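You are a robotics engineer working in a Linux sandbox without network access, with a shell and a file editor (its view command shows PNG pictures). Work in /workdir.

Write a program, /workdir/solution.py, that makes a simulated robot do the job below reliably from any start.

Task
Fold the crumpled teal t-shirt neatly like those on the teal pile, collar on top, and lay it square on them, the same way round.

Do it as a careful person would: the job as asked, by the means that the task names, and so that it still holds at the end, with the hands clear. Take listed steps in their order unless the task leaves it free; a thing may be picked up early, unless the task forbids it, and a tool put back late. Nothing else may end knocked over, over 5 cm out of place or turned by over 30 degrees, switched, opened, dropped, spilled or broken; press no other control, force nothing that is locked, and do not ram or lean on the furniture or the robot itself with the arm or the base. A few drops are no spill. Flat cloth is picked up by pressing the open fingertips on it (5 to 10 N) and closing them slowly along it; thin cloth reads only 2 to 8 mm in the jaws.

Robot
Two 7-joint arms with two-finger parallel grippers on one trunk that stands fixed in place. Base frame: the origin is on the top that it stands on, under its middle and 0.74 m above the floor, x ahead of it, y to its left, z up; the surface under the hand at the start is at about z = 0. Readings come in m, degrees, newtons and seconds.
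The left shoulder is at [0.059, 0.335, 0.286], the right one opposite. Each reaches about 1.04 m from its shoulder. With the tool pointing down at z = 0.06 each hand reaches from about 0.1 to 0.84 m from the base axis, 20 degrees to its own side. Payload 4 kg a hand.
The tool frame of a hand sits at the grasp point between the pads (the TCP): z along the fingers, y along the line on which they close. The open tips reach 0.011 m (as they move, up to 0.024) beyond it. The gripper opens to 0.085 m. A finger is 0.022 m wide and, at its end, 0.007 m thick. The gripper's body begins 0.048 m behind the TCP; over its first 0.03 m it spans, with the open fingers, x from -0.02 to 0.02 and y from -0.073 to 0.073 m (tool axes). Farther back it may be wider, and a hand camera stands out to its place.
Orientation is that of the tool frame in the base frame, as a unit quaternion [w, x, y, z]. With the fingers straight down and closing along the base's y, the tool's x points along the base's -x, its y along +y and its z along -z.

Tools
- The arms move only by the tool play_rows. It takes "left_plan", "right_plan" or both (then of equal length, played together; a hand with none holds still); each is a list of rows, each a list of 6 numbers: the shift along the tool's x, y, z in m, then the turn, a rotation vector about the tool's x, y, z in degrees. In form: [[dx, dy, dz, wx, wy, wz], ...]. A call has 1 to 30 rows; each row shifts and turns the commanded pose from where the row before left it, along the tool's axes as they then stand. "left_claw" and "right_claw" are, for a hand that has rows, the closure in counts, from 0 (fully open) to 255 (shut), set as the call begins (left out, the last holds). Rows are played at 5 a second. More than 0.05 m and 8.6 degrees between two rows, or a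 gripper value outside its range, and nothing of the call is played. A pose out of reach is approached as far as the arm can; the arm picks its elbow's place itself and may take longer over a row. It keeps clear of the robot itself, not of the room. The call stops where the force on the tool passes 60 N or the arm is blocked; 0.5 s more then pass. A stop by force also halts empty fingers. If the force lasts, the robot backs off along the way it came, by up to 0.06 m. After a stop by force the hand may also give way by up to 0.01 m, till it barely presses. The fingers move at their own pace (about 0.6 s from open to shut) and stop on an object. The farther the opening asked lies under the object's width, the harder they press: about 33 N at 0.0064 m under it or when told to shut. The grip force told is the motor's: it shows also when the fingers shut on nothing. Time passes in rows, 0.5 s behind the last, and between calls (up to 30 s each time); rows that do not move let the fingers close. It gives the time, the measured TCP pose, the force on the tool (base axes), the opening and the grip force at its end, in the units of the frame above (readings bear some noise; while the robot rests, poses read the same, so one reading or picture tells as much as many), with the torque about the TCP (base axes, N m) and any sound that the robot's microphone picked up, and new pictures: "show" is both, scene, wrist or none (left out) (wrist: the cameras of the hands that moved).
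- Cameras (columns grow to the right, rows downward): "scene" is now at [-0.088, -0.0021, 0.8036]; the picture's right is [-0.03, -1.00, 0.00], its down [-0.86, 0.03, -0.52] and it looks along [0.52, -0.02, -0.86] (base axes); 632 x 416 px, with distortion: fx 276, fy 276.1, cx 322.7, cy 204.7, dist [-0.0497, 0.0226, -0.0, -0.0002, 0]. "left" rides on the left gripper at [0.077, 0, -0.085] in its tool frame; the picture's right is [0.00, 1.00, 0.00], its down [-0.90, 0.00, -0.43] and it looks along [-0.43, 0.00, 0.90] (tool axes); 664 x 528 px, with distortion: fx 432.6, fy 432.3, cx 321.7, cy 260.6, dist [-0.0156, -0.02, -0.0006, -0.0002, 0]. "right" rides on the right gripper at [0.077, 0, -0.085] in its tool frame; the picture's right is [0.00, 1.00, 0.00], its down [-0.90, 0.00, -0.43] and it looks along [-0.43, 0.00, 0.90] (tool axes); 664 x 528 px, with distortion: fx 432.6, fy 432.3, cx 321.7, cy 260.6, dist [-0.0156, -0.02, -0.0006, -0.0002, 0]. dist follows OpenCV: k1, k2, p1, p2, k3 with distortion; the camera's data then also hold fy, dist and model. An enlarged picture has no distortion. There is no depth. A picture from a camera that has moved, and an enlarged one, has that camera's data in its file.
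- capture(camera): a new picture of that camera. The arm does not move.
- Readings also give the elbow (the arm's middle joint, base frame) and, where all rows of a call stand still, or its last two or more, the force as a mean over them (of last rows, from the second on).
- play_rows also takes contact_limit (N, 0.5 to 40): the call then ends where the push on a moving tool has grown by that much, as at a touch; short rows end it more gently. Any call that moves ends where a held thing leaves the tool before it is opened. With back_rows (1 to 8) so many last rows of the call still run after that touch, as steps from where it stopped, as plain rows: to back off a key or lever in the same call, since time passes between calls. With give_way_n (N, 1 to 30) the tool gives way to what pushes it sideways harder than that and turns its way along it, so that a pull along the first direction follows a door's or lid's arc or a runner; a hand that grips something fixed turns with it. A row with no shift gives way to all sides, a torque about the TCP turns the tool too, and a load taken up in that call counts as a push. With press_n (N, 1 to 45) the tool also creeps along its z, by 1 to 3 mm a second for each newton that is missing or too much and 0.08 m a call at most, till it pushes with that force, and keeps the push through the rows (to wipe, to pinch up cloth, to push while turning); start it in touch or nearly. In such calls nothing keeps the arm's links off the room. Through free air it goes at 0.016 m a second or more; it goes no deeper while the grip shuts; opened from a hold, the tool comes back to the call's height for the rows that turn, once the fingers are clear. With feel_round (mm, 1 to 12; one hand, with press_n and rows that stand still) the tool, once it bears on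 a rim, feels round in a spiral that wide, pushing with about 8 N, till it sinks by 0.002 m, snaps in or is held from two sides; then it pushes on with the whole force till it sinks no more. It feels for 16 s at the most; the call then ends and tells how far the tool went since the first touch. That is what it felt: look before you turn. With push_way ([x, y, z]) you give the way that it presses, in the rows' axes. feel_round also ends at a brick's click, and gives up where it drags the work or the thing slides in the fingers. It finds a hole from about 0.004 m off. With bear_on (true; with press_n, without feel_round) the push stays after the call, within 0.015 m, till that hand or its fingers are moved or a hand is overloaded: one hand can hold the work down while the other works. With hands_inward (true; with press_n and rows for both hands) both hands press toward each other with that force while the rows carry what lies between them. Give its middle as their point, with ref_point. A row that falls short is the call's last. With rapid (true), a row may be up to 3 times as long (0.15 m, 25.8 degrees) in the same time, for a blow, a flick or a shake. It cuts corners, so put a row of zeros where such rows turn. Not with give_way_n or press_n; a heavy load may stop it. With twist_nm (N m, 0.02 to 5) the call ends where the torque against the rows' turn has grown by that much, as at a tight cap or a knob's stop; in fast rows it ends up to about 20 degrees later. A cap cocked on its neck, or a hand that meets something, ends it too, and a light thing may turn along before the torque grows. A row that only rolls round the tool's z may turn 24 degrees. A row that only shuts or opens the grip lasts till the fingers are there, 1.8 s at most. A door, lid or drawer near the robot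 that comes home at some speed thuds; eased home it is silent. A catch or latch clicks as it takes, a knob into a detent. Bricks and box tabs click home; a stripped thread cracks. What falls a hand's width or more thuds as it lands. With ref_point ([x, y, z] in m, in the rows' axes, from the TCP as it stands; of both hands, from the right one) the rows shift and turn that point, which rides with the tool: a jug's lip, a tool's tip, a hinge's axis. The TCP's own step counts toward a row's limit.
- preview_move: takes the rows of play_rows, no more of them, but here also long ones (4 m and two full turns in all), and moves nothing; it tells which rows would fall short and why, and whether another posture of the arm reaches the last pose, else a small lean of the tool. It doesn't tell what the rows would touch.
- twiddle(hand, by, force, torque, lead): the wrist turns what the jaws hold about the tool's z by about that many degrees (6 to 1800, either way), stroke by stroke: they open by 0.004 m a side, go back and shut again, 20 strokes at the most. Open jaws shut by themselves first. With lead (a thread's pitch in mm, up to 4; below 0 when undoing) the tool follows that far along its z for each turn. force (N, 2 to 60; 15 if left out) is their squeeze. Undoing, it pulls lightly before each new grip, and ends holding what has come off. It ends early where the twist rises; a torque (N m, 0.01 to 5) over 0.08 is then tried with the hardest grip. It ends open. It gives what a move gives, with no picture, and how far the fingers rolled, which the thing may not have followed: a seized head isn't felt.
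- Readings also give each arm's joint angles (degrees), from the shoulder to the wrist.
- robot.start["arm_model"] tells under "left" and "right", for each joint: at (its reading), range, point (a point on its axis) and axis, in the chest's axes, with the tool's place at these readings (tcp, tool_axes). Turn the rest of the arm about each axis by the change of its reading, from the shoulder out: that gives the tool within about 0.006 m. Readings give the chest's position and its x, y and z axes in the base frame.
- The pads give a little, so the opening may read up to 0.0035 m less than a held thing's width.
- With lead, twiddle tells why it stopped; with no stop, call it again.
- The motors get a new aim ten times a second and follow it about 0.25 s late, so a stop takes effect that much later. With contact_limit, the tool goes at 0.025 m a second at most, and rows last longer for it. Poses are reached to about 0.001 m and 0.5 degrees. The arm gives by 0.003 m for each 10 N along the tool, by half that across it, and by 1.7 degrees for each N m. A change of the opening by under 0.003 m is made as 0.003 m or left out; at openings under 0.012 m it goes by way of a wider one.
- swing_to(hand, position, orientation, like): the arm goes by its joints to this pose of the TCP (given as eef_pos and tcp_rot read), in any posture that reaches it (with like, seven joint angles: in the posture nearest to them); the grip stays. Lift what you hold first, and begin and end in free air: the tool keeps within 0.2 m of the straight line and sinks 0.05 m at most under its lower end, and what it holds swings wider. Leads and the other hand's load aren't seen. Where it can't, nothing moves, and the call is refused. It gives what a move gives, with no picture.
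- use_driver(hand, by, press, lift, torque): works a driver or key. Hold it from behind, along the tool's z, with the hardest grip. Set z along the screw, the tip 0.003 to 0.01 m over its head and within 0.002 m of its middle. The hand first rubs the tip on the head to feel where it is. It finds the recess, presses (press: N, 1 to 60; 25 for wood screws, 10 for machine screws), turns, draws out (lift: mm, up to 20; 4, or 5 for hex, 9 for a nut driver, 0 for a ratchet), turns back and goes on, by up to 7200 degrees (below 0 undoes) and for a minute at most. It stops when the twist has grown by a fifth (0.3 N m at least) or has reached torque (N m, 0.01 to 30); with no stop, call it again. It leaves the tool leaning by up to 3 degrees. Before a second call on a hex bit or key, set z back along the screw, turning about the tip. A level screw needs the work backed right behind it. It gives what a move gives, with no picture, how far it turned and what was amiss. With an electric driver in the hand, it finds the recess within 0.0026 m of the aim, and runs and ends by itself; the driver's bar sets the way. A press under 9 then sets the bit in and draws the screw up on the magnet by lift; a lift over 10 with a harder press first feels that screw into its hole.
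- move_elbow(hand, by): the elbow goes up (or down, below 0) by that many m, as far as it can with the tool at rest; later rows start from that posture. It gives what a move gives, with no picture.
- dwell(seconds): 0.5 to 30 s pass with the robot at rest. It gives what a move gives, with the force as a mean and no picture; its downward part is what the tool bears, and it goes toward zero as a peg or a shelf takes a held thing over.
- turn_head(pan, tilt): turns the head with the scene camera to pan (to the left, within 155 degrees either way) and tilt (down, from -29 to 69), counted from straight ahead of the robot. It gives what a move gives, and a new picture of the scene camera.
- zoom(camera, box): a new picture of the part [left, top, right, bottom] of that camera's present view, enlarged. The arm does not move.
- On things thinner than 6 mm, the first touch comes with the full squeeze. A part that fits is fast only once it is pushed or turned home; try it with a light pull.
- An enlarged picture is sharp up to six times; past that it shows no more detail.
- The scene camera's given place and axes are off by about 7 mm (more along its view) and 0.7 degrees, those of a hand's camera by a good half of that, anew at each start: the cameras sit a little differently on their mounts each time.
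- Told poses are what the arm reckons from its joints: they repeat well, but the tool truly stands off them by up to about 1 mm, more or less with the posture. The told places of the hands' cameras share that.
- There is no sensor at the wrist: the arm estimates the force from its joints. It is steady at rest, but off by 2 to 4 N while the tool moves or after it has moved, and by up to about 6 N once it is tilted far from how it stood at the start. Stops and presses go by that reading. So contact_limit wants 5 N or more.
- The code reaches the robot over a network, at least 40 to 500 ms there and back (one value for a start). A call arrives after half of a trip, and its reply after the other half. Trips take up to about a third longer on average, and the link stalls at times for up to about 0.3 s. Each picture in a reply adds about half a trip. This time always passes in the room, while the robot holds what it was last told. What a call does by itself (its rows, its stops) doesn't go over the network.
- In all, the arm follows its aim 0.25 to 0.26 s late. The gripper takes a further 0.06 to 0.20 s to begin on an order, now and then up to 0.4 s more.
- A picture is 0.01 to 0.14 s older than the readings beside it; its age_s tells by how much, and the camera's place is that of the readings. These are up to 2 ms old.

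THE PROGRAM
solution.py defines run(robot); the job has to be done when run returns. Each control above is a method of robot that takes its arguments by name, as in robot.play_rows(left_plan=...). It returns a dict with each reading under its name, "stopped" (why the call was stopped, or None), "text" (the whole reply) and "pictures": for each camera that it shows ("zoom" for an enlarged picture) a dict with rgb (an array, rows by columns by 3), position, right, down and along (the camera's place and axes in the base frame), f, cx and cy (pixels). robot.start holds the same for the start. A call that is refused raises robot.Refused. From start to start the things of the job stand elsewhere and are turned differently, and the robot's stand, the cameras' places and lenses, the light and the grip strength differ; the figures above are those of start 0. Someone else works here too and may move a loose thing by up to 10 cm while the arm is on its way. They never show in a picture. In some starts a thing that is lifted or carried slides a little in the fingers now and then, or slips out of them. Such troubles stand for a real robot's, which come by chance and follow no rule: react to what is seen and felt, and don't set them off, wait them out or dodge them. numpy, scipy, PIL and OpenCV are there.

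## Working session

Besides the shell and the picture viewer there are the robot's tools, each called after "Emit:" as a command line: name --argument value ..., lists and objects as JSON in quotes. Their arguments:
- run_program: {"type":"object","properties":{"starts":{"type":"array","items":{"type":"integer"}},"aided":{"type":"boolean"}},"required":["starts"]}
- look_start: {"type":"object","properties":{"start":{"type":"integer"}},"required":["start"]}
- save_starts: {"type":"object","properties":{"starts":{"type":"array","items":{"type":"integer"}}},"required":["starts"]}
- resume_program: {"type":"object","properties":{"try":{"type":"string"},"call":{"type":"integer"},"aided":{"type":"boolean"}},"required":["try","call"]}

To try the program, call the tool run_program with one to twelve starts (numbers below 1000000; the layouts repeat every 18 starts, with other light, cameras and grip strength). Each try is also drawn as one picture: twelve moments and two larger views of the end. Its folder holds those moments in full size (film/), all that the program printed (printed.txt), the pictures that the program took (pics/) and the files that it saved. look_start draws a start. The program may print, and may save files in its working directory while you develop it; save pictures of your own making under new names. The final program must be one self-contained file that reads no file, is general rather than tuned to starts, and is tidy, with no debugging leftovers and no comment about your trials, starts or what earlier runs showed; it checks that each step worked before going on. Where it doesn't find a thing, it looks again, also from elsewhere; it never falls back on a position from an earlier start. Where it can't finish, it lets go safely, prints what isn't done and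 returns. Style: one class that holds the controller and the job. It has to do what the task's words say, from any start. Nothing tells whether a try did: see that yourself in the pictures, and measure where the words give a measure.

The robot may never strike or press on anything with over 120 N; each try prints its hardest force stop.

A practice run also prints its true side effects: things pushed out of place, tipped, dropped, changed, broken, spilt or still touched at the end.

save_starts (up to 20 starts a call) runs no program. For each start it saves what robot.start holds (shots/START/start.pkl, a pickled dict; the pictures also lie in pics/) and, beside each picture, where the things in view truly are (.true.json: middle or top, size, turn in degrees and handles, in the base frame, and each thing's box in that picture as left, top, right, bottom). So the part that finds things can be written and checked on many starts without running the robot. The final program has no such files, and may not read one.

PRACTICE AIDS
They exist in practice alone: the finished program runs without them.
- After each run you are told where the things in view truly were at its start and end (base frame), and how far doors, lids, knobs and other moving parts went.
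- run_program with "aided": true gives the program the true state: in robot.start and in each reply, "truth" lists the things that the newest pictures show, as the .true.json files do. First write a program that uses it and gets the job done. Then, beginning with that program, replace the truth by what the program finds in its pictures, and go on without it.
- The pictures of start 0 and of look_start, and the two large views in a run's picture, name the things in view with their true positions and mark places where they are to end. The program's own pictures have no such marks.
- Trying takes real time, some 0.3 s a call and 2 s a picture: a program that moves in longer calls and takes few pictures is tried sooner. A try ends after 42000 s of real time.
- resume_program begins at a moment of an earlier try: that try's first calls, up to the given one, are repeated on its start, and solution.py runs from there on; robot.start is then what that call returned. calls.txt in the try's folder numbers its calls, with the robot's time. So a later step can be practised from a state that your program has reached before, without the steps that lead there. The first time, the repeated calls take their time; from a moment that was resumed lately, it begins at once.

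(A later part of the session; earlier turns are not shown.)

```bash
cd /workdir; wc -l src/*; cat src/p0_head* src/p1_vision*
```

```text
   76 src/p0_head.py
  176 src/p1_vision.py
  200 src/p2_shape.py
  295 src/p3_arm.py
  848 src/p4_class.py
 1595 total
"""Folds a crumpled t-shirt and lays it on the pile of folded ones.

Lengths are in m and angles in degrees, all in the base frame. A hand's pose is the vector
[x, y, z, azimuth, lean_x, lean_y]: the place of the shut fingertips, the side to which the hand's
camera stands out (the fingers close across it) and the lean of the fingers from straight down.
"""
import contextlib
import itertools
from types import SimpleNamespace

import cv2
import numpy as np
from scipy import ndimage, optimize
from scipy.spatial.transform import Rotation

HANDS = ('left', 'right')
SIDE = {'left': 1.0, 'right': -1.0}

# Top views: a row is a step along x and a column a step along y.
CELL = 0.0015
CORNER = np.array([-0.3, -0.96])
SHAPE = (800, 1280)

EDGE_STEP = 0.002

# The robot
TIP = 0.024                     # shut fingertips beyond the TCP
FULL_OPENING = 0.0855
UPPER_ARM, FOREARM, HAND = 0.4208, 0.3143, 0.3335
CHEST = np.array([0, 0, 0.2858])
SHOULDER = {hand: CHEST + [0.06, 0.33 * SIDE[hand], 0] for hand in HANDS}
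ROW_TURN = 8.0

# Balls (x, y, z, radius) that enclose a hand, in its tool axes from the fingertips, and the fixed parts.
HAND_BALLS = np.array([[0, 0, -0.022, 0.02], [0, 0.032, -0.07, 0.03], [0, -0.032, -0.07, 0.03],
                       [0, 0, -0.115, 0.044], [0, 0, -0.17, 0.047], [0, 0, -0.25, 0.047], [0, 0, -HAND, 0.052],
                       [0.086, 0, -0.115, 0.034], [0.056, 0.028, -0.185, 0.026], [0.056, -0.028, -0.185, 0.026]])
TRUNK_BALLS = np.array([[0.06, y, z, radius] for y in (0.33, -0.33)
                        for z, radius in ((0.03, 0.05), (0.09, 0.05), (0.15, 0.05), (0.22, 0.055), (0.286, 0.065))]
                       + [[0, 0, 0.04, 0.048], [0.03, 0, 0.115, 0.036], [-0.09, 0, 0.8, 0.08]]
                       + [[-0.02 - 0.08 * z, 0, z, 0.042] for z in np.arange(0.14, 0.75, 0.08)])

COMFORTS = (0.025, 0.05)        # the margins below which a pose begins to cost, in a first and a second planning
LEAST_MARGINS = (0.0, -0.008)   # the margins that a way is tried with

# How readily a pose gives way: degrees of azimuth, of lean toward the camera's side and of lean across it.
RIGID = 0.01
PINCHING = (18.0, 18.0, 2.0)
CARRYING = (35.0, 30.0, 30.0)
LANDING = (25.0, 20.0, 20.0)
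GRABBING = (45.0, 18.0, 2.0)
DANGLING = (90.0, 40.0, 40.0)
LIFTING = [PINCHING] + [CARRYING] * 5
LAYING = [CARRYING] * 7 + [LANDING] * 3
FOLDING = [PINCHING] + [LANDING] * 7 + [CARRYING]
PILING = [(10, 22, 2)] + [(12, 25, 25)] * 2 + [(15, 40, 40)] * 7 + [(10, 35, 25)] * 3 + [(15, 40, 40)] * 2
PARK = {hand: np.array([0.37, 0.35 * SIDE[hand], 0.33, 0, 0, 0]) for hand in HANDS}

# The t-shirt, spread out
SHIRT_LENGTH, SHIRT_WIDTH = 0.432, 0.316
HEM_WIDTH, CUFF_WIDTH = 0.295, 0.095
LAYER = 0.0009
# How far it hangs from one tip, from two tips and from its hem
LINE_DEPTH, SPREAD_DEPTH, HEM_DEPTH = 0.44, 0.31, 0.415

# Pinches at an edge: the opening of the jaws and how far inside the edge their middle is
HEM_PINCH, SIDE_PINCH, STRIP_PINCH, PACKET_PINCH = (0.028, 0.008), (0.028, 0.007), (0.034, 0.01), (0.044, 0.013)
TAPER = 0.007                   # how much farther in a side is folded at the shoulder, where the fold opens a little

# The job
SIZE_TOLERANCE = 0.021
STICKING_OUT = 0.014
MOST_LAYS = 6                   # lays in a row, after which the shirt is drawn out anew
UNREACHABLE = 80.0              # the cost of a place where a step is out of reach
LAST_RESTART = 680.0            # the time after which a shirt that lies askew is left on the pile
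TIME_LIMIT, STEP_LIMIT = 950.0, 60

# ---------------------------------------------------------------- plane geometry

def unit(vector):
    vector = np.asarray(vector, float)
    return vector / np.maximum(np.linalg.norm(vector, axis=-1, keepdims=True), 1e-9)


def heading(angle):
    """The level unit vector at this angle."""
    return np.stack([np.cos(np.radians(angle)), np.sin(np.radians(angle))], -1)


def bearing(vector):
    vector = np.asarray(vector, float)
    return np.degrees(np.arctan2(vector[..., 1], vector[..., 0]))


def left_of(vector):
    vector = np.asarray(vector, float)
    return np.stack([-vector[..., 1], vector[..., 0]], -1)


def wrapped(angle):
    return (angle + 180.0) % 360.0 - 180.0


def distance(a, b):
    return np.linalg.norm(np.asarray(a, float) - b, axis=-1)


# ---------------------------------------------------------------- cameras

def camera_axes(picture):
    return np.stack([picture['right'], picture['down'], picture['along']], 1)


def remounted(picture, error):
    """The picture with its camera shifted and turned by error, in the camera's own axes."""
    axes = camera_axes(picture)
    right, down, along = (axes @ Rotation.from_rotvec(error[3:]).as_matrix()).T
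    return {**picture, 'position': picture['position'] + axes @ error[:3], 'right': right, 'down': down, 'along': along}


def project(picture, points):
    """The pixels (column, row) that show these points; far outside the picture where none does."""
    local = (np.asarray(points, float) - picture['position']) @ camera_axes(picture)
    x, y = np.moveaxis(local[..., :2] / np.maximum(local[..., 2:], 1e-3), -1, 0)
    k1, k2, p1, p2, k3 = picture.get('dist', np.zeros(5))
    r2 = np.minimum(x * x + y * y, 2.5)
    gain = 1 + r2 * (k1 + r2 * (k2 + r2 * k3))
    column = picture['cx'] + picture['f'] * (x * gain + 2 * p1 * x * y + p2 * (r2 + 2 * x * x))
    row = picture['cy'] + picture.get('fy', picture['f']) * (y * gain + 2 * p2 * x * y + p1 * (r2 + 2 * y * y))
    return np.where((r2 < 2.5)[..., None], np.stack([column, row], -1), -1e4)


def at_height(points, z):
    points = np.asarray(points, float)
    return np.concatenate([points, np.full(points.shape[:-1] + (1,), z)], -1)


def cell_points(cells):
    return CORNER + CELL * np.asarray(cells, float)


def point_cells(points):
    return np.clip(np.rint((np.asarray(points) - CORNER) / CELL).astype(int), 0, np.array(SHAPE) - 1)


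def sample(raster, points):
    cells = point_cells(points)
    return raster[cells[..., 0], cells[..., 1]]


def top_view(picture, z=0.0):
    """The picture as if everything in it lay at height z and were seen from above; black where unseen."""
    coarse = np.stack(np.meshgrid(np.arange(1.5, SHAPE[0], 4), np.arange(1.5, SHAPE[1], 4), indexing='ij'), -1)
    pixels = project(picture, at_height(cell_points(coarse), z)).astype(np.float32)
    return cv2.remap(picture['rgb'], cv2.resize(pixels, SHAPE[::-1]), None, cv2.INTER_LINEAR)


def disc(radius):
    size = 2 * int(round(radius / CELL)) + 1
    return cv2.getStructuringElement(cv2.MORPH_ELLIPSE, (size, size))


def morph(mask, operation, radius):
    return cv2.morphologyEx(mask.astype(np.uint8), operation, disc(radius)) > 0


def hues(image):
    """The logarithms of red over green and of green over blue, and the brightness."""
    smooth = cv2.GaussianBlur(image.astype(np.float32), (0, 0), 0.8) + 3
    red, green, blue = np.moveaxis(smooth, -1, 0)
    return np.log(red / green), np.log(green / blue), green


def wood_mask(image):
    """Where a top view shows the bare table: the prevailing warm colour, paler in glare and deeper in shade."""
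    red, yellow, bright = hues(image)
    warm = (red > 0.02) & (red < 0.33) & (yellow > 0.13) & (yellow > red) & (bright > 50)
    if warm.sum() < 1000:
        return warm
    deeper = yellow - np.median(yellow[warm])
    redder = red - np.median(red[warm]) - 0.45 * deeper
    like = (abs(redder) < 0.06) & (deeper > -0.17) & (deeper < 0.35) & (bright > 35)
    return morph(morph(like, cv2.MORPH_CLOSE, 0.003), cv2.MORPH_OPEN, 0.012)


def floor_mask(image, table):
    """Where a top view shows the floor, which is a good deal redder than the table."""
    red, yellow, bright = hues(image)
    like = (red > np.median(red[table]) + 0.2) & (yellow > 0.1) & (bright > 12)
    return morph(morph(like, cv2.MORPH_CLOSE, 0.009), cv2.MORPH_OPEN, 0.025)


def largest_part(mask):
    labels = ndimage.label(morph(mask, cv2.MORPH_CLOSE, 0.015))[0]
    return ndimage.binary_fill_holes(labels == np.bincount(labels[labels > 0]).argmax())


def depth_in(mask):
    """How far each cell lies inside a mask; below 0 outside."""
    return CELL * (ndimage.distance_transform_edt(mask) - ndimage.distance_transform_edt(~mask))


def wood_grain(picture):
    """The fine pattern of the table in a top view, and where there is any."""
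    image = top_view(picture)
    wood = morph(wood_mask(image), cv2.MORPH_ERODE, 0.01)
    shade = np.log(image[..., 1:].sum(-1, dtype=np.float32) + 4)
    return (cv2.GaussianBlur(shade, (0, 0), 1.2) - cv2.GaussianBlur(shade, (0, 0), 5)) * wood, wood


def grain_matches(first, second, half=28, reach=30):
    """Pairs of table points at which two results of wood_grain show the same patch."""
    pairs, margin = [], half + reach
    for row, column in itertools.product(range(margin, SHAPE[0] - margin, 36), range(margin, SHAPE[1] - margin, 36)):
        patch = np.s_[row - half:row + half + 1, column - half:column + half + 1]
        if second[1][patch].mean() < 0.95 or first[1][patch].mean() < 0.8:
            continue
        window = first[0][row - margin:row + margin + 1, column - margin:column + margin + 1]
        score = cv2.matchTemplate(window, second[0][patch], cv2.TM_CCOEFF_NORMED)
        i, j = np.unravel_index(score.argmax(), score.shape)
        if score[i, j] < 0.6 or min(i, j) == 0 or max(i, j) == 2 * reach:
            continue
        fine = [0.5 * (a - c) / min(a - 2 * b + c, -1e-6) for a, b, c in (score[i - 1:i + 2, j], score[i, j - 1:j + 2])]
        pairs.append([[row + i - reach + fine[0], column + j - reach + fine[1]], [row, column]])
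    return cell_points(np.reshape(pairs, (-1, 2, 2)))


def mount_errors(views):
    """How each camera sits on its mount, from the table's grain in (camera name, picture) views."""
    names = ['scene', *HANDS]
    grains = [wood_grain(picture) for _, picture in views]
    links = []
    for a, b in itertools.combinations(range(len(views)), 2):
        pairs = grain_matches(grains[a], grains[b]) if views[b][0] != 'scene' else []
        if len(pairs) >= 4:
            links.append([(*views[k], at_height(pairs[:, end], 0.0)) for end, k in enumerate((a, b))])
    spread = np.array([[0.006] * 3 + [0.01] * 3] + 2 * [[0.004] * 3 + [0.006] * 3])

    def landing(name, picture, points, errors):
        true = remounted(picture, errors[names.index(name)])
        rays = (points - picture['position']) @ camera_axes(picture) @ camera_axes(true).T
        return (true['position'] - rays * true['position'][2] / rays[:, 2:])[:, :2]

    def misfit(scaled):
        errors = scaled.reshape(3, 6) * spread
        return np.concatenate([0.5 * scaled] + [(landing(*a, errors) - landing(*b, errors)).ravel() / 0.0015 for a, b in links])

    rough = optimize.least_squares(misfit, np.zeros(18), loss='soft_l1').x
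    fit = optimize.least_squares(misfit, rough, loss='cauchy')
    agreeing = int((abs(fit.fun[18:]).reshape(-1, 2).max(1) < 1.5).sum())
    return dict(zip(names, fit.x.reshape(3, 6) * spread)), agreeing
```

```bash
cd /workdir; cat src/p2_shape* src/p3_arm*
```

```text
# ---------------------------------------------------------------- cloth in a top view

def print_mask(image):
    """The red of the print on a shirt's front."""
    red, _, bright = hues(image)
    return (red > 0.72) & (image[..., 0] > 110) & (bright > 15)


def shows_print(image):
    """Whether a picture of hanging cloth shows the print, which glare may pale, in the midst of teal."""
    red, yellow, bright = hues(image)
    teal = (red < -0.1) & (yellow > -0.17) & (yellow < 0.3) & (bright > 12)
    inside = ndimage.binary_fill_holes(ndimage.binary_closing(teal, iterations=3))
    return (inside & (red > 0.45) & (red - yellow > 0.35)).sum() > 0.001 * teal.size


def cloth_patches(image, least=0.008):
    """Masks of the teal things in a top view that cover at least that area, the largest first."""
    red, yellow, bright = hues(image)
    teal = morph((red < -0.14) & (yellow > -0.17) & (yellow < 0.3) & (bright > 12), cv2.MORPH_OPEN, 0.0015)
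    cloth = teal | (morph(print_mask(image), cv2.MORPH_DILATE, 0.004) & morph(teal, cv2.MORPH_CLOSE, 0.025))
    labels, count = ndimage.label(morph(cloth, cv2.MORPH_CLOSE, 0.003))
    areas = np.bincount(labels.ravel(), minlength=count + 1)[1:] * CELL ** 2
    return [ndimage.binary_fill_holes(labels == k + 1) for k in np.argsort(-areas) if areas[k] > least]


def outline(mask):
    """The edge of a mask as evenly spaced points, counterclockwise."""
    contour = max(cv2.findContours(mask.astype(np.uint8), cv2.RETR_EXTERNAL, cv2.CHAIN_APPROX_NONE)[0], key=len)
    points = ndimage.gaussian_filter1d(cell_points(contour[:, 0, ::-1]), 1.5, axis=0, mode='wrap')
    if (left_of(points) * np.roll(points, -1, 0)).sum() < 0:
        points = points[::-1]
    closed = np.vstack([points, points[:1]])
    along = np.r_[0, np.cumsum(distance(closed[1:], closed[:-1]))]
    even = np.arange(0, along[-1], EDGE_STEP)
    return np.stack([np.interp(even, along, closed[:, k]) for k in (0, 1)], 1)


def shape_of(mask, image):
    cells = np.argwhere(mask)
    marks = cell_points(np.argwhere(print_mask(image) & mask))
    return SimpleNamespace(mask=mask, image=image, edge=outline(mask), centre=cell_points(cells.mean(0)),
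                           area=len(cells) * CELL ** 2, marks=marks, printed=len(marks) * CELL ** 2)


def corners(edge, scale=0.03, least=42.0):
    """The outward corners of an outline, in order: index, point, turn and the way into the cloth."""
    span = int(scale / EDGE_STEP)
    behind, ahead = unit(edge - np.roll(edge, span, 0)), unit(np.roll(edge, -span, 0) - edge)
    turn = wrapped(bearing(ahead) - bearing(behind))
    peaks = (turn >= ndimage.maximum_filter1d(turn, 2 * span - 1, mode='wrap')) & (turn > least)
    return [SimpleNamespace(index=k, point=edge[k], turn=turn[k], inward=unit(ahead[k] - behind[k]))
            for k in np.flatnonzero(peaks)]


def hems_of(edge):
    """The pairs of corners of an outline that may be those of the hem, the likeliest first."""
    hems, run = [], int(0.09 / EDGE_STEP)
    for first, second in itertools.permutations(corners(edge), 2):
        width = distance(first.point, second.point)
        steps = (second.index - first.index) % len(edge)
        if steps * EDGE_STEP > 1.25 * width:
            continue
        inward = left_of(unit(second.point - first.point))
        sag = abs((edge[(first.index + np.arange(steps)) % len(edge)] - first.point) @ inward).max()
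        sides = edge[np.array([first.index - run, second.index + run]) % len(edge)] - [first.point, second.point]
        skew = abs(wrapped(bearing(sides) - bearing(inward))).max()
        flaws = np.array([sag / 0.032, skew / 35, abs(width - HEM_WIDTH) / 0.042])
        if flaws.max() < 1 and flaws.sum() < 2.2 and np.linalg.norm(sides, axis=1).min() > 0.076:
            hems.append((flaws.sum(), np.array([first.point, second.point])))
    return [points for _, points in sorted(hems, key=lambda hem: hem[0])]


def straight_run(edge, index, way):
    """How far, and in what direction, an outline goes on straight from an index, forward (1) or back (-1)."""
    points = edge[(index + way * np.arange(3, 100)) % len(edge)]
    steps = points - points[0]
    count = next((n for n in range(8, len(steps)) if abs(steps[:n] @ left_of(unit(steps[n]))).max() > 0.005), -1)
    return distance(points[count], edge[index]), unit(steps[count - 4])


def cuffs_of(edge):
    """The middles of the cuffs that an outline may show, each with the way into its sleeve; the likeliest first."""
    cuffs = []
    for corner in corners(edge, least=60):
        runs = [straight_run(edge, corner.index, way) for way in (1, -1)]
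        (width, across), (length, inward) = sorted(runs, key=lambda run: run[0])
        flaws = np.array([abs(width - CUFF_WIDTH) / 0.025, abs(across @ inward) / 0.2, (0.16 - length) / 0.075])
        if flaws.max() < 1:
            cuffs.append((np.maximum(flaws, 0).sum(), corner.point + width / 2 * across, inward))
    return [cuff[1:] for cuff in sorted(cuffs, key=lambda cuff: cuff[0])]


def slanted_hems_of(edge):
    """The corners that may be the hem's where the shirt lies doubled over its diagonal: the apex and the nearer end."""
    first = edge[distance(edge, edge.mean(0)).argmax()]
    ends = np.array([first, edge[distance(edge, first).argmax()]])
    across = left_of(unit(ends[1] - ends[0]))
    apex = max([first] + [corner.point for corner in corners(edge)], key=lambda point: abs((point - first) @ across))
    pair = np.array([apex, ends[distance(ends, apex).argmin()]])
    if abs((apex - first) @ across) < 0.12 or not 0.22 < distance(*pair) < 0.34:
        return []
    return [pair if left_of(pair[1] - pair[0]) @ (edge.mean(0) - apex) > 0 else pair[::-1]]


def clear_of_print(shape, hem):
    """Whether the print, if it shows, lies as far from the line through these corners as it should from the hem."""
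    return shape.printed < 0.0001 or abs((shape.marks.mean(0) - hem[0]) @ left_of(unit(hem[1] - hem[0]))) > 0.13


def tips_of(shape):
    """The corners of a shape, first those that end the largest lobes and lie farthest out."""
    bulk = morph(morph(shape.mask, cv2.MORPH_OPEN, 0.06), cv2.MORPH_DILATE, 0.003)
    lobes = ndimage.label(shape.mask & ~bulk)[0]
    sizes = CELL * np.sqrt(np.r_[0, np.bincount(lobes.ravel())[1:]])
    return sorted(corners(shape.edge, least=25), reverse=True, key=lambda tip: (
        distance(tip.point, shape.centre) + 3 * sizes[sample(lobes, tip.point + 0.003 * tip.inward)]))


def squared_up(shape, angle):
    """A frame for a shape whose long sides run at roughly this angle.

    Its origin is the middle of the near end (the hem or the fold); edge is the outline in that frame.
    """
    ways = bearing(np.roll(shape.edge, -10, 0) - np.roll(shape.edge, 10, 0))
    for spread in (30, 12, 8):
        off = wrapped(2 * (ways - angle)) / 2
        sides = [off[(abs(off) < spread) & (np.sign(heading(ways) @ heading(angle)) == sign)] for sign in (1, -1)]
        angle += np.mean([np.median(side) for side in sides if len(side) > 10] or [0])
    axes = np.array([heading(angle), left_of(heading(angle))])
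    edge = shape.edge @ axes.T
    near = np.percentile(edge[:, 0], 8)
    band = edge[(edge[:, 0] > near + 0.04) & (edge[:, 0] < near + 0.14), 1]
    sides = [np.median(band[sign * (band - band.mean()) > 0]) for sign in (1, -1)]
    middle, width = np.mean(sides), sides[0] - sides[1]
    near = np.median(edge[(abs(edge[:, 1] - middle) < 0.4 * width) & (edge[:, 0] < near + 0.06), 0])
    edge = edge - [near, middle]
    return SimpleNamespace(origin=np.array([near, middle]) @ axes, angle=angle, edge=edge, width=width,
                           length=edge[:, 0].max(), shape=shape)


def profile(frame, way, offsets):
    """How far a frame's outline reaches in a way along one of its axes, at these offsets along the other."""
    near = abs(frame.edge @ np.abs(way)[::-1] - np.asarray(offsets)[..., None]) < EDGE_STEP
    return np.where(near, frame.edge @ way, -1).max(-1)


def flank(frame, side):
    """Points along the left (1) or right (-1) side of a frame's outline: how far along and how far out."""
    along = np.arange(0.004, frame.length - 0.03, EDGE_STEP)
    return along, profile(frame, (0, side), along)


def side_grips(frame, side):
    """Where to take a side of a flat shirt, at its hem and at its sleeve: how far along and how far out."""
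    along, out = flank(frame, side)
    hem = along[(out > frame.width / 2 - 0.012).argmax()] + 0.011
    out = ndimage.uniform_filter1d(out, 9)
    sleeve = along[np.where(along > 0.2, out + 0.15 * along, -1).argmax()]
    return [(at, np.interp(at, along, out)) for at in (hem, sleeve)]


def near_end(frame, offsets):
    """How far along a frame its near end lies at these offsets to the left."""
    return -np.median(profile(frame, (-1, 0), np.add.outer(offsets, [-0.006, 0, 0.006])), -1)


def neck_in(frame):
    """How far the neck lies to the left in a frame, and by how much the outline there departs from a collar's."""
    across, offsets = np.arange(-0.14, 0.14, EDGE_STEP), np.linspace(-0.064, 0.064, 65)
    collar = np.where(abs(offsets) < 0.05, -0.018 * (1 - (offsets / 0.05) ** 2), -0.4 * (abs(offsets) - 0.05))
    windows = np.lib.stride_tricks.sliding_window_view(profile(frame, (1, 0), across), len(offsets))
    misfit = (windows - collar).std(1)
    return across[misfit.argmin() + len(offsets) // 2], misfit.min()


def box_round(edge):
    """The centre, length, width and lengthwise angle of the smallest rectangle round an outline."""
    points = cv2.boxPoints(cv2.minAreaRect(edge.astype(np.float32))).astype(float)
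    short, long = sorted([points[1] - points[0], points[2] - points[1]], key=np.linalg.norm)
    return points.mean(0), np.linalg.norm(long), np.linalg.norm(short), bearing(long)


def crossing(rays):
    """The point that lies closest to these (origin, point) rays."""
    across = [np.eye(3) - np.outer(unit(point - origin), unit(point - origin)) for origin, point in rays]
    return np.linalg.lstsq(np.vstack(across), np.concatenate([m @ ray[0] for m, ray in zip(across, rays)]), rcond=None)[0]


def ring(centre, radius):
    return centre + radius * heading(np.arange(0, 360, 15))


def filled(points):
    """A mask of the convex area round these points."""
    mask = np.zeros(SHAPE, np.uint8)
    cv2.fillConvexPoly(mask, cv2.convexHull(point_cells(points)[:, ::-1].astype(np.int32)), 1)
    return mask > 0


# ---------------------------------------------------------------- arms

def corner_drop(poses):
    """How far a corner of the fingertips hangs below their middle as the hand leans."""
    return 0.011 * np.sin(np.radians(np.linalg.norm(poses[..., 4:], axis=-1)))


def tool_axes(poses):
    """The tool's x, y and z axes, as columns, for any number of poses."""
    poses = np.asarray(poses, float)
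    flat = poses.reshape(-1, 6)
    turn = Rotation.from_rotvec(np.radians(flat[:, 3:4] - 180) * [0, 0, 1])
    lean = Rotation.from_rotvec(at_height(-left_of(np.radians(flat[:, 4:])), 0.0))
    return ((lean * turn).as_matrix() * [-1, 1, -1]).reshape(poses.shape[:-1] + (3, 3))


def read_pose(reply, hand, near):
    """The measured pose of a hand, with the azimuth that is closest to near."""
    axes = Rotation.from_quat(np.roll(reply[f'{hand}_tcp_rot'], -1)).as_matrix()
    lean = np.degrees(np.arccos(np.clip(-axes[2, 2], -1, 1))) * unit(axes[:2, 2])
    level = tool_axes([0, 0, 0, 0, *lean])
    azimuth = np.degrees(np.arctan2(-axes[:, 0] @ level[:, 1], axes[:, 0] @ level[:, 0]))
    return np.r_[reply[f'{hand}_eef_pos'] + TIP * axes[:, 2], near + wrapped(azimuth - near), lean]


def rows_between(poses):
    """The rows of play_rows that lead through these poses."""
    axes = tool_axes(poses)
    tcp = np.asarray(poses)[:, :3] - TIP * axes[..., 2]
    shifts = np.einsum('nij,ni->nj', axes[:-1], np.diff(tcp, axis=0))
    turns = Rotation.from_matrix(np.einsum('nij,nik->njk', axes[:-1], axes[1:])).as_rotvec(degrees=True)
    return np.hstack([shifts, turns]).tolist()


def gap(first, second):
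    """The least free distance between two sets of balls."""
    (a, a_radii), (b, b_radii) = first, second
    squares = (a * a).sum(-1)[..., :, None] + (b * b).sum(-1)[..., None, :] - 2 * a @ np.swapaxes(b, -1, -2)
    return (np.sqrt(np.maximum(squares, 0)) - a_radii[:, None] - b_radii).min((-1, -2))


def arm_balls(poses, axes, elbow, shoulder, space):
    """The balls round an arm, and their margins (m) to the trunk, the table, the walls and the pile."""
    wrist = poses[..., :3] - HAND * axes[..., 2]
    links = [wrist + share * (elbow - wrist) for share in (0.25, 0.5, 0.75, 1.0)]
    links += [elbow + share * (shoulder - elbow) for share in (0.25, 0.5, 0.75)]
    hand = poses[..., None, :3] + HAND_BALLS[:, :3] @ np.swapaxes(axes, -1, -2)
    centres = np.concatenate([hand, np.stack(links, -2)], -2)
    radii = np.r_[HAND_BALLS[:, 3], 0.05, 0.05, 0.055, 0.065, 0.055, 0.055, 0.055]
    margins = [gap((centres[..., :-3, :], radii[:-3]), (TRUNK_BALLS[:, :3], TRUNK_BALLS[:, 3])),
               (centres[..., 3:, 2] - radii[3:]).min(-1), (sample(space.walls, centres[..., :2]) - radii).min(-1) - 0.01,
               (np.maximum(sample(space.pile, centres[..., :2]) - 0.006, centres[..., 2] - space.top) - radii).min(-1)]
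    return (centres, radii), margins


def posture(hand, poses, space):
    """The balls round an arm that comes to these poses from its parking place, and its margins (m) to all limits."""
    poses = np.asarray(poses, float)
    axes, shoulder = tool_axes(poses), SHOULDER[hand]
    wrist = poses[..., :3] - HAND * axes[..., 2]
    reach, way = distance(wrist, shoulder), unit(wrist - shoulder)
    outward, up = unit(way[..., :2]), unit([0, 0, 1] - way * way[..., 2:])
    span = np.clip(reach, 0.15, 0.73)[..., None]
    foot = (UPPER_ARM ** 2 - FOREARM ** 2 + span ** 2) / (2 * span)
    # The elbow swivels to the side as the hand leans and turns.
    swivel = -np.radians(0.65 * (poses[..., 4:] * left_of(outward)).sum(-1) + 0.14 * bearing(way) + 0.04 * poses[..., 3])
    out = np.cos(swivel)[..., None] * up + np.sin(swivel)[..., None] * at_height(left_of(outward), 0.0)
    elbow = shoulder + foot * way + np.sqrt(UPPER_ARM ** 2 - foot ** 2) * out
    forearm = np.einsum('...i,...ij->...j', unit(wrist - elbow), axes)
    bend = np.degrees(np.arccos(np.clip(forearm[..., 2], -1, 1)))
    twist = poses[..., 3] - bearing(way)
    twist += wrapped(bearing(forearm) - twist)
    swayed = np.min([sample(space.walls, elbow[..., :2] + sway * left_of(outward)) for sway in (0.05, -0.05)], 0)
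    balls, margins = arm_balls(poses, axes, elbow, shoulder, space)
    margins += [0.722 - reach, reach - 0.245, 0.002 * (113 - bend), 0.002 * (168 - abs(twist)),
                0.5 * (((elbow - shoulder)[..., :2] * outward).sum(-1) + 0.06), 0.5 * (swayed - 0.06)]
    return balls, np.stack(margins, -1)


def joint_frames(model, angles):
    """The places and axes of an arm's joints, and its TCP and tool axes, at these joint angles."""
    turn, shift, places, axes = np.eye(3), CHEST, [], []
    turns = Rotation.from_rotvec(np.radians(angles - model['at'])[:, None] * model['axis']).as_matrix()
    for point, axis, own in zip(model['point'], model['axis'], turns):
        places.append(shift + turn @ point)
        axes.append(turn @ axis)
        turn = turn @ own
        shift = places[-1] - turn @ point
    return np.array(places), np.array(axes), shift + turn @ model['tcp'], turn @ np.transpose(model['tool_axes'])


def followed(hand, poses, space, model, angles):
    """Like posture, for an arm that sets out with these joint angles and turns its joints as little as it can."""
    path, elbows, misses, wanted = [], [], [], tool_axes(poses)
    for pose, axes in zip(poses, wanted):
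        for _ in range(4):
            places, pivots, tcp, tool = joint_frames(model, angles)
            miss = np.r_[pose[:3] - TIP * axes[:, 2] - tcp, 0.3 * Rotation.from_matrix(axes @ tool.T).as_rotvec()]
            if np.linalg.norm(miss) < 0.001:
                break
            slopes = np.vstack([np.cross(pivots, tcp - places).T, 0.3 * pivots.T])
            change = slopes.T @ np.linalg.solve(slopes @ slopes.T + 1e-4 * np.eye(6), miss)
            angles = angles + np.degrees(np.clip(change, -0.2, 0.2))
        path.append(angles)
        elbows.append(places[3])
        misses.append(np.linalg.norm(miss))
    path, elbows, (lowest, highest) = np.array(path), np.array(elbows), np.transpose(model['range'])
    balls, margins = arm_balls(poses, wanted, elbows, SHOULDER[hand], space)
    margins += [0.002 * (np.minimum(path - lowest, highest - path).min(1) - 2), 0.006 - np.array(misses)]
    return balls, np.stack(margins, -1)


def uncrossed(poses):
    """How far the hands keep to their own sides: of each other, or one of the line along the other's arm."""
    sides = [poses['left'][..., 1] - poses['right'][..., 1]]
    for hand, other in (HANDS, HANDS[::-1]):
        along, to_other = (poses[name][..., :2] - SHOULDER[hand][:2] for name in (hand, other))
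        sides.append(-SIDE[hand] * (left_of(unit(along)) * to_other).sum(-1))
    return np.max(sides, 0)


def eased(wanted, give, space, comfort):
    """Turns and leans the wanted poses of both hands as far as reach and clearance ask for.

    wanted and give hold an array for each hand. give tells, for each pose, the degrees of azimuth, of lean toward
    the camera's side and of lean across it that cost one point. Returns the poses, their cost and their least margin.
    """
    def hardship(margins):
        return 4 * (np.maximum(1 - margins / comfort, 0) ** 2).sum(-1)

    def varied(hand, change):
        azimuth = wanted[hand][..., 3:4] + change[..., :1]
        side = heading(azimuth[..., 0])
        lean = wanted[hand][..., 4:] + change[..., 1:2] * side + change[..., 2:] * left_of(side)
        return np.concatenate([np.broadcast_to(wanted[hand][..., :3], change.shape), azimuth, lean], -1)

    changes = {hand: np.zeros(give[hand].shape) for hand in HANDS}
    poses = dict(wanted)
    steps = np.vstack([np.zeros(3), np.eye(3), -np.eye(3)]).reshape((7,) + (1,) * (give['left'].ndim - 1) + (3,))
    for size in (12, 12, 12, 8, 6, 3, 3):
        for hand, other in (HANDS, HANDS[::-1]):
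            tried = changes[hand] + size * steps
            balls, margins = posture(hand, varied(hand, tried), space)
            apart = gap(balls, posture(other, poses[other], space)[0])[..., None]
            cost = hardship(margins) + hardship(apart) + ((tried / give[hand]) ** 2).sum(-1)
            changes[hand] = np.take_along_axis(tried, cost.argmin(0)[None, ..., None], 0)[0]
            poses[hand] = varied(hand, changes[hand])
    (left, left_margins), (right, right_margins) = (posture(hand, poses[hand], space) for hand in HANDS)
    margins = np.concatenate([left_margins, right_margins, np.stack([gap(left, right), uncrossed(poses) - 0.03], -1)], -1)
    cost = hardship(margins) + sum(((changes[hand] / give[hand]) ** 2).sum(-1) for hand in HANDS)
    return poses, cost, margins.min(-1)


def plans(choices, give, resting, space, comfort=COMFORTS[0], regrip=False, least=-0.006):
    """Feasible plans for these choices, the easiest first.

    A choice is (tracks by hand, extra cost); a hand without a track stays at its resting pose.
    With regrip a hand may take its track with the camera on either side.
    """
    options = []
    for number, (tracks, extra) in enumerate(choices):
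        sides = []
        for hand, track in tracks.items():
            twist = track[:, 3] - bearing(track[:, :2] - SHOULDER[hand][:2])
            turns = sorted(np.arange(-720, 721, 180), key=lambda turn: abs(twist + turn).max())[:2] if regrip else [0]
            sides.append([track + [0, 0, 0, turn, 0, 0] for turn in turns])
        options += [(number, dict(zip(tracks, picked)), extra) for picked in itertools.product(*sides)]
    give = np.asarray(give, float)
    wanted = {hand: np.array([tracks.get(hand, np.tile(resting[hand], (len(give), 1))) for _, tracks, _ in options]) for hand in HANDS}
    gives = {hand: np.array([give if hand in tracks else np.full_like(give, RIGID) for _, tracks, _ in options]) for hand in HANDS}
    poses, cost, margin = eased(wanted, gives, space, comfort)
    found = []
    for k, (number, tracks, extra) in enumerate(options):
        turning = sum(abs(poses[hand][k, 0, 3] - resting[hand][3]) + abs(poses[hand][k, -1, 3]) for hand in tracks)
        if margin[k].min() > least:
            found.append(SimpleNamespace(tracks={hand: poses[hand][k] for hand in tracks}, choice=number,
                                         cost=cost[k].mean() + 0.3 * cost[k].max() + extra + turning / 900))
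    return sorted(found, key=lambda plan: plan.cost)


def awkwardness(hand, poses, space):
    """A quick guess at how hard it is for a hand to bring its fingertips to these places."""
    points, z = poses[..., :2], poses[..., 2]
    radius = distance(points, SHOULDER[hand][:2])
    excess = [(0.28 - radius) / 0.06, (radius - 0.7 + 0.1 * z) / 0.05, (0.17 - distance(points, [0.01, 0])) / 0.03,
              (0.17 - distance(points, SHOULDER[hand][:2] * [1, -1])) / 0.03, (0.1 - points[..., 0]) / 0.05,
              (0.13 - sample(space.walls, points)) / 0.03,
              np.minimum(0.065 - sample(space.pile, points), space.top + 0.02 - z) / 0.015]
    return (np.maximum(excess, 0) ** 2).sum(0)


# ---------------------------------------------------------------- tracks
# A track is the row of poses that one hand goes through. Most are laid out in a frame of the cloth, whose first
# axis runs from the held edge toward the cloth that trails it (from hem to collar), and then placed on the table.

def spot(points, origin, angle):
    """Points of a frame at this origin and angle, in the base frame."""
    points = np.asarray(points, float)
    return origin + points[..., :1] * heading(angle) + points[..., 1:] * left_of(heading(angle))


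def placed(tracks, origin, angle):
    """Tracks of a frame at this origin and angle, in the base frame."""
    tracks = np.asarray(tracks, float)
    return np.concatenate([spot(tracks[..., :2], origin, angle), tracks[..., 2:4] + [0, angle], spot(tracks[..., 4:], 0, angle)], -1)


def either_way(tracks):
    """The ways to give one or two tracks to the hands."""
    return [dict(zip(hands, tracks)) for hands in itertools.permutations(HANDS, len(tracks))]


def fold_choices(tracks, origin, angle):
    """The choices for folding along tracks of a frame: by either hand, and at a cost with less lean."""
    tracks = placed(tracks, origin, angle)
    leans = ((1, 0), (0.3, 3)) if tracks[..., 4:].any() else ((1, 0),)
    return [(way, cost) for share, cost in leans for way in either_way(tracks * [1, 1, 1, 1, share, share])]


def in_rows(start, ways, step):
    """The poses, one a row, that lead each hand from its start through its poses in ways."""
    legs = np.array([[start[hand], *way] for hand, way in ways.items()], float)
    rows = [legs[:, :0]]
    for begin, end in zip(legs.swapaxes(0, 1)[:-1], legs.swapaxes(0, 1)[1:]):
        lean = distance(end[:, 4:], begin[:, 4:])
        shift = distance(end[:, :3], begin[:, :3]) + TIP * np.radians(lean)
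        turn = np.hypot(abs(end - begin)[:, 3] + 0.4 * lean, lean)
        count = int(np.ceil(max(shift.max() / step, turn.max() / ROW_TURN, 1) - 1e-6))
        rows.append(np.linspace(begin, end, count + 1, axis=1)[:, 1:])
    return dict(zip(ways, np.concatenate(rows, 1)))


def withdrawn(track):
    """The track with two more poses, which take the opened fingers out of the cloth and above it."""
    back = np.array(track[-1], float)
    back[:3] += [0, 0, 0.005] - 0.035 * tool_axes(back)[:, 2]
    return np.vstack([track, back, back * [1, 1, 1, 1, 0.4, 0.4] + [0, 0, 0.07, 0, 0, 0]])


def wiped(track, rise):
    """The track with two more poses, in which the opened fingers go on and brush the pinched edge flat."""
    last, onward = np.array(track[-1], float), unit(np.subtract(track[-1][:2], track[0][:2]))
    return np.vstack([track, last + [*(0.045 * onward), rise, 0, 0, 0], last + [*(0.05 * onward), 0.07, 0, 0, 0]])


def lay_track(depth, offset, lean=0, low=0.009):
    """Lays hanging cloth down by drawing it over the table, to the frame's origin."""
    way = [(depth + 0.02, depth + 0.035, 0), (depth, depth, 0), (depth - 0.12, depth - 0.08, 0),
           (depth / 2 - 0.03, depth / 2, 0.3), (0.06, 0.08, 0.8), (0, low, 1)]
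    return np.array([[along, offset, z, 0, share * lean, 0] for along, z, share in way])


def fold_track(start, end, closing, lean, rise, low):
    """Carries the cloth at start over the fold line that lies about halfway to end."""
    start, end = np.asarray(start, float), np.asarray(end, float)
    back, height = unit(start - end), rise * distance(start, end) / 2
    way = [(0, 0, 0), (0.05, 0.2, 0), (0.25, 0.72, 0.1), (0.5, 1, 0.4), (0.75, 0.7, 0.8), (0.95, 0.2, 1), (1, 0, 1)]
    return np.array([[*(start + share * (end - start)), low + up * height, closing + 90, *(leaning * lean * back)]
                     for share, up, leaning in way])


def side_by_side(middle, span):
    return {hand: middle + [0, SIDE[hand] * span / 2] for hand in HANDS}


def swing_tracks(start, end, heights):
    """Tracks that carry the line between the hands from the poses start to the places end, turning them with it."""
    lines = [poses['left'][:2] - poses['right'][:2] for poses in (start, end)]
    middles = [(poses['left'][:2] + poses['right'][:2]) / 2 for poses in (start, end)]
    turn, share = wrapped(bearing(lines[1]) - bearing(lines[0])), np.linspace(0, 1, len(heights))[:, None]
    spans = np.linalg.norm(lines, axis=1)
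    line = heading(bearing(lines[0]) + turn * share[:, 0]) * (spans[0] + share * (spans[1] - spans[0]))
    middle = middles[0] + share * (middles[1] - middles[0])
    return {hand: np.hstack([middle + SIDE[hand] * line / 2, np.c_[heights], start[hand][3] + turn * share, 0 * line])
            for hand in HANDS}


def reaching_across(hand, track):
    """The track with the hand leaning round the front of the other arm where it reaches over to that arm's side."""
    track, beyond = np.array(track), -SIDE[hand] * track[:, 1] - 0.15
    track[:, 4] += np.clip(beyond / 0.1, 0, 1) * np.minimum(120 * (track[:, 0] - 0.32) - track[:, 4], 0)
    track[:, 5] -= SIDE[hand] * 115 * np.maximum(beyond, 0)
    return track


def orbit(hand, start, end, count):
    """Poses from start to end, both left out, that go round the hand's shoulder."""
    ends = np.array([start, end], float)
    arms = ends[:, :2] - SHOULDER[hand][:2]
    ends[:, 0], ends[:, 1] = np.linalg.norm(arms, axis=1), bearing(arms)
    poses = np.linspace(*ends, count + 2)[1:-1]
    poses[:, :2] = SHOULDER[hand][:2] + np.maximum(poses[:, :1], 0.24) * heading(poses[:, 1])
    return poses
```

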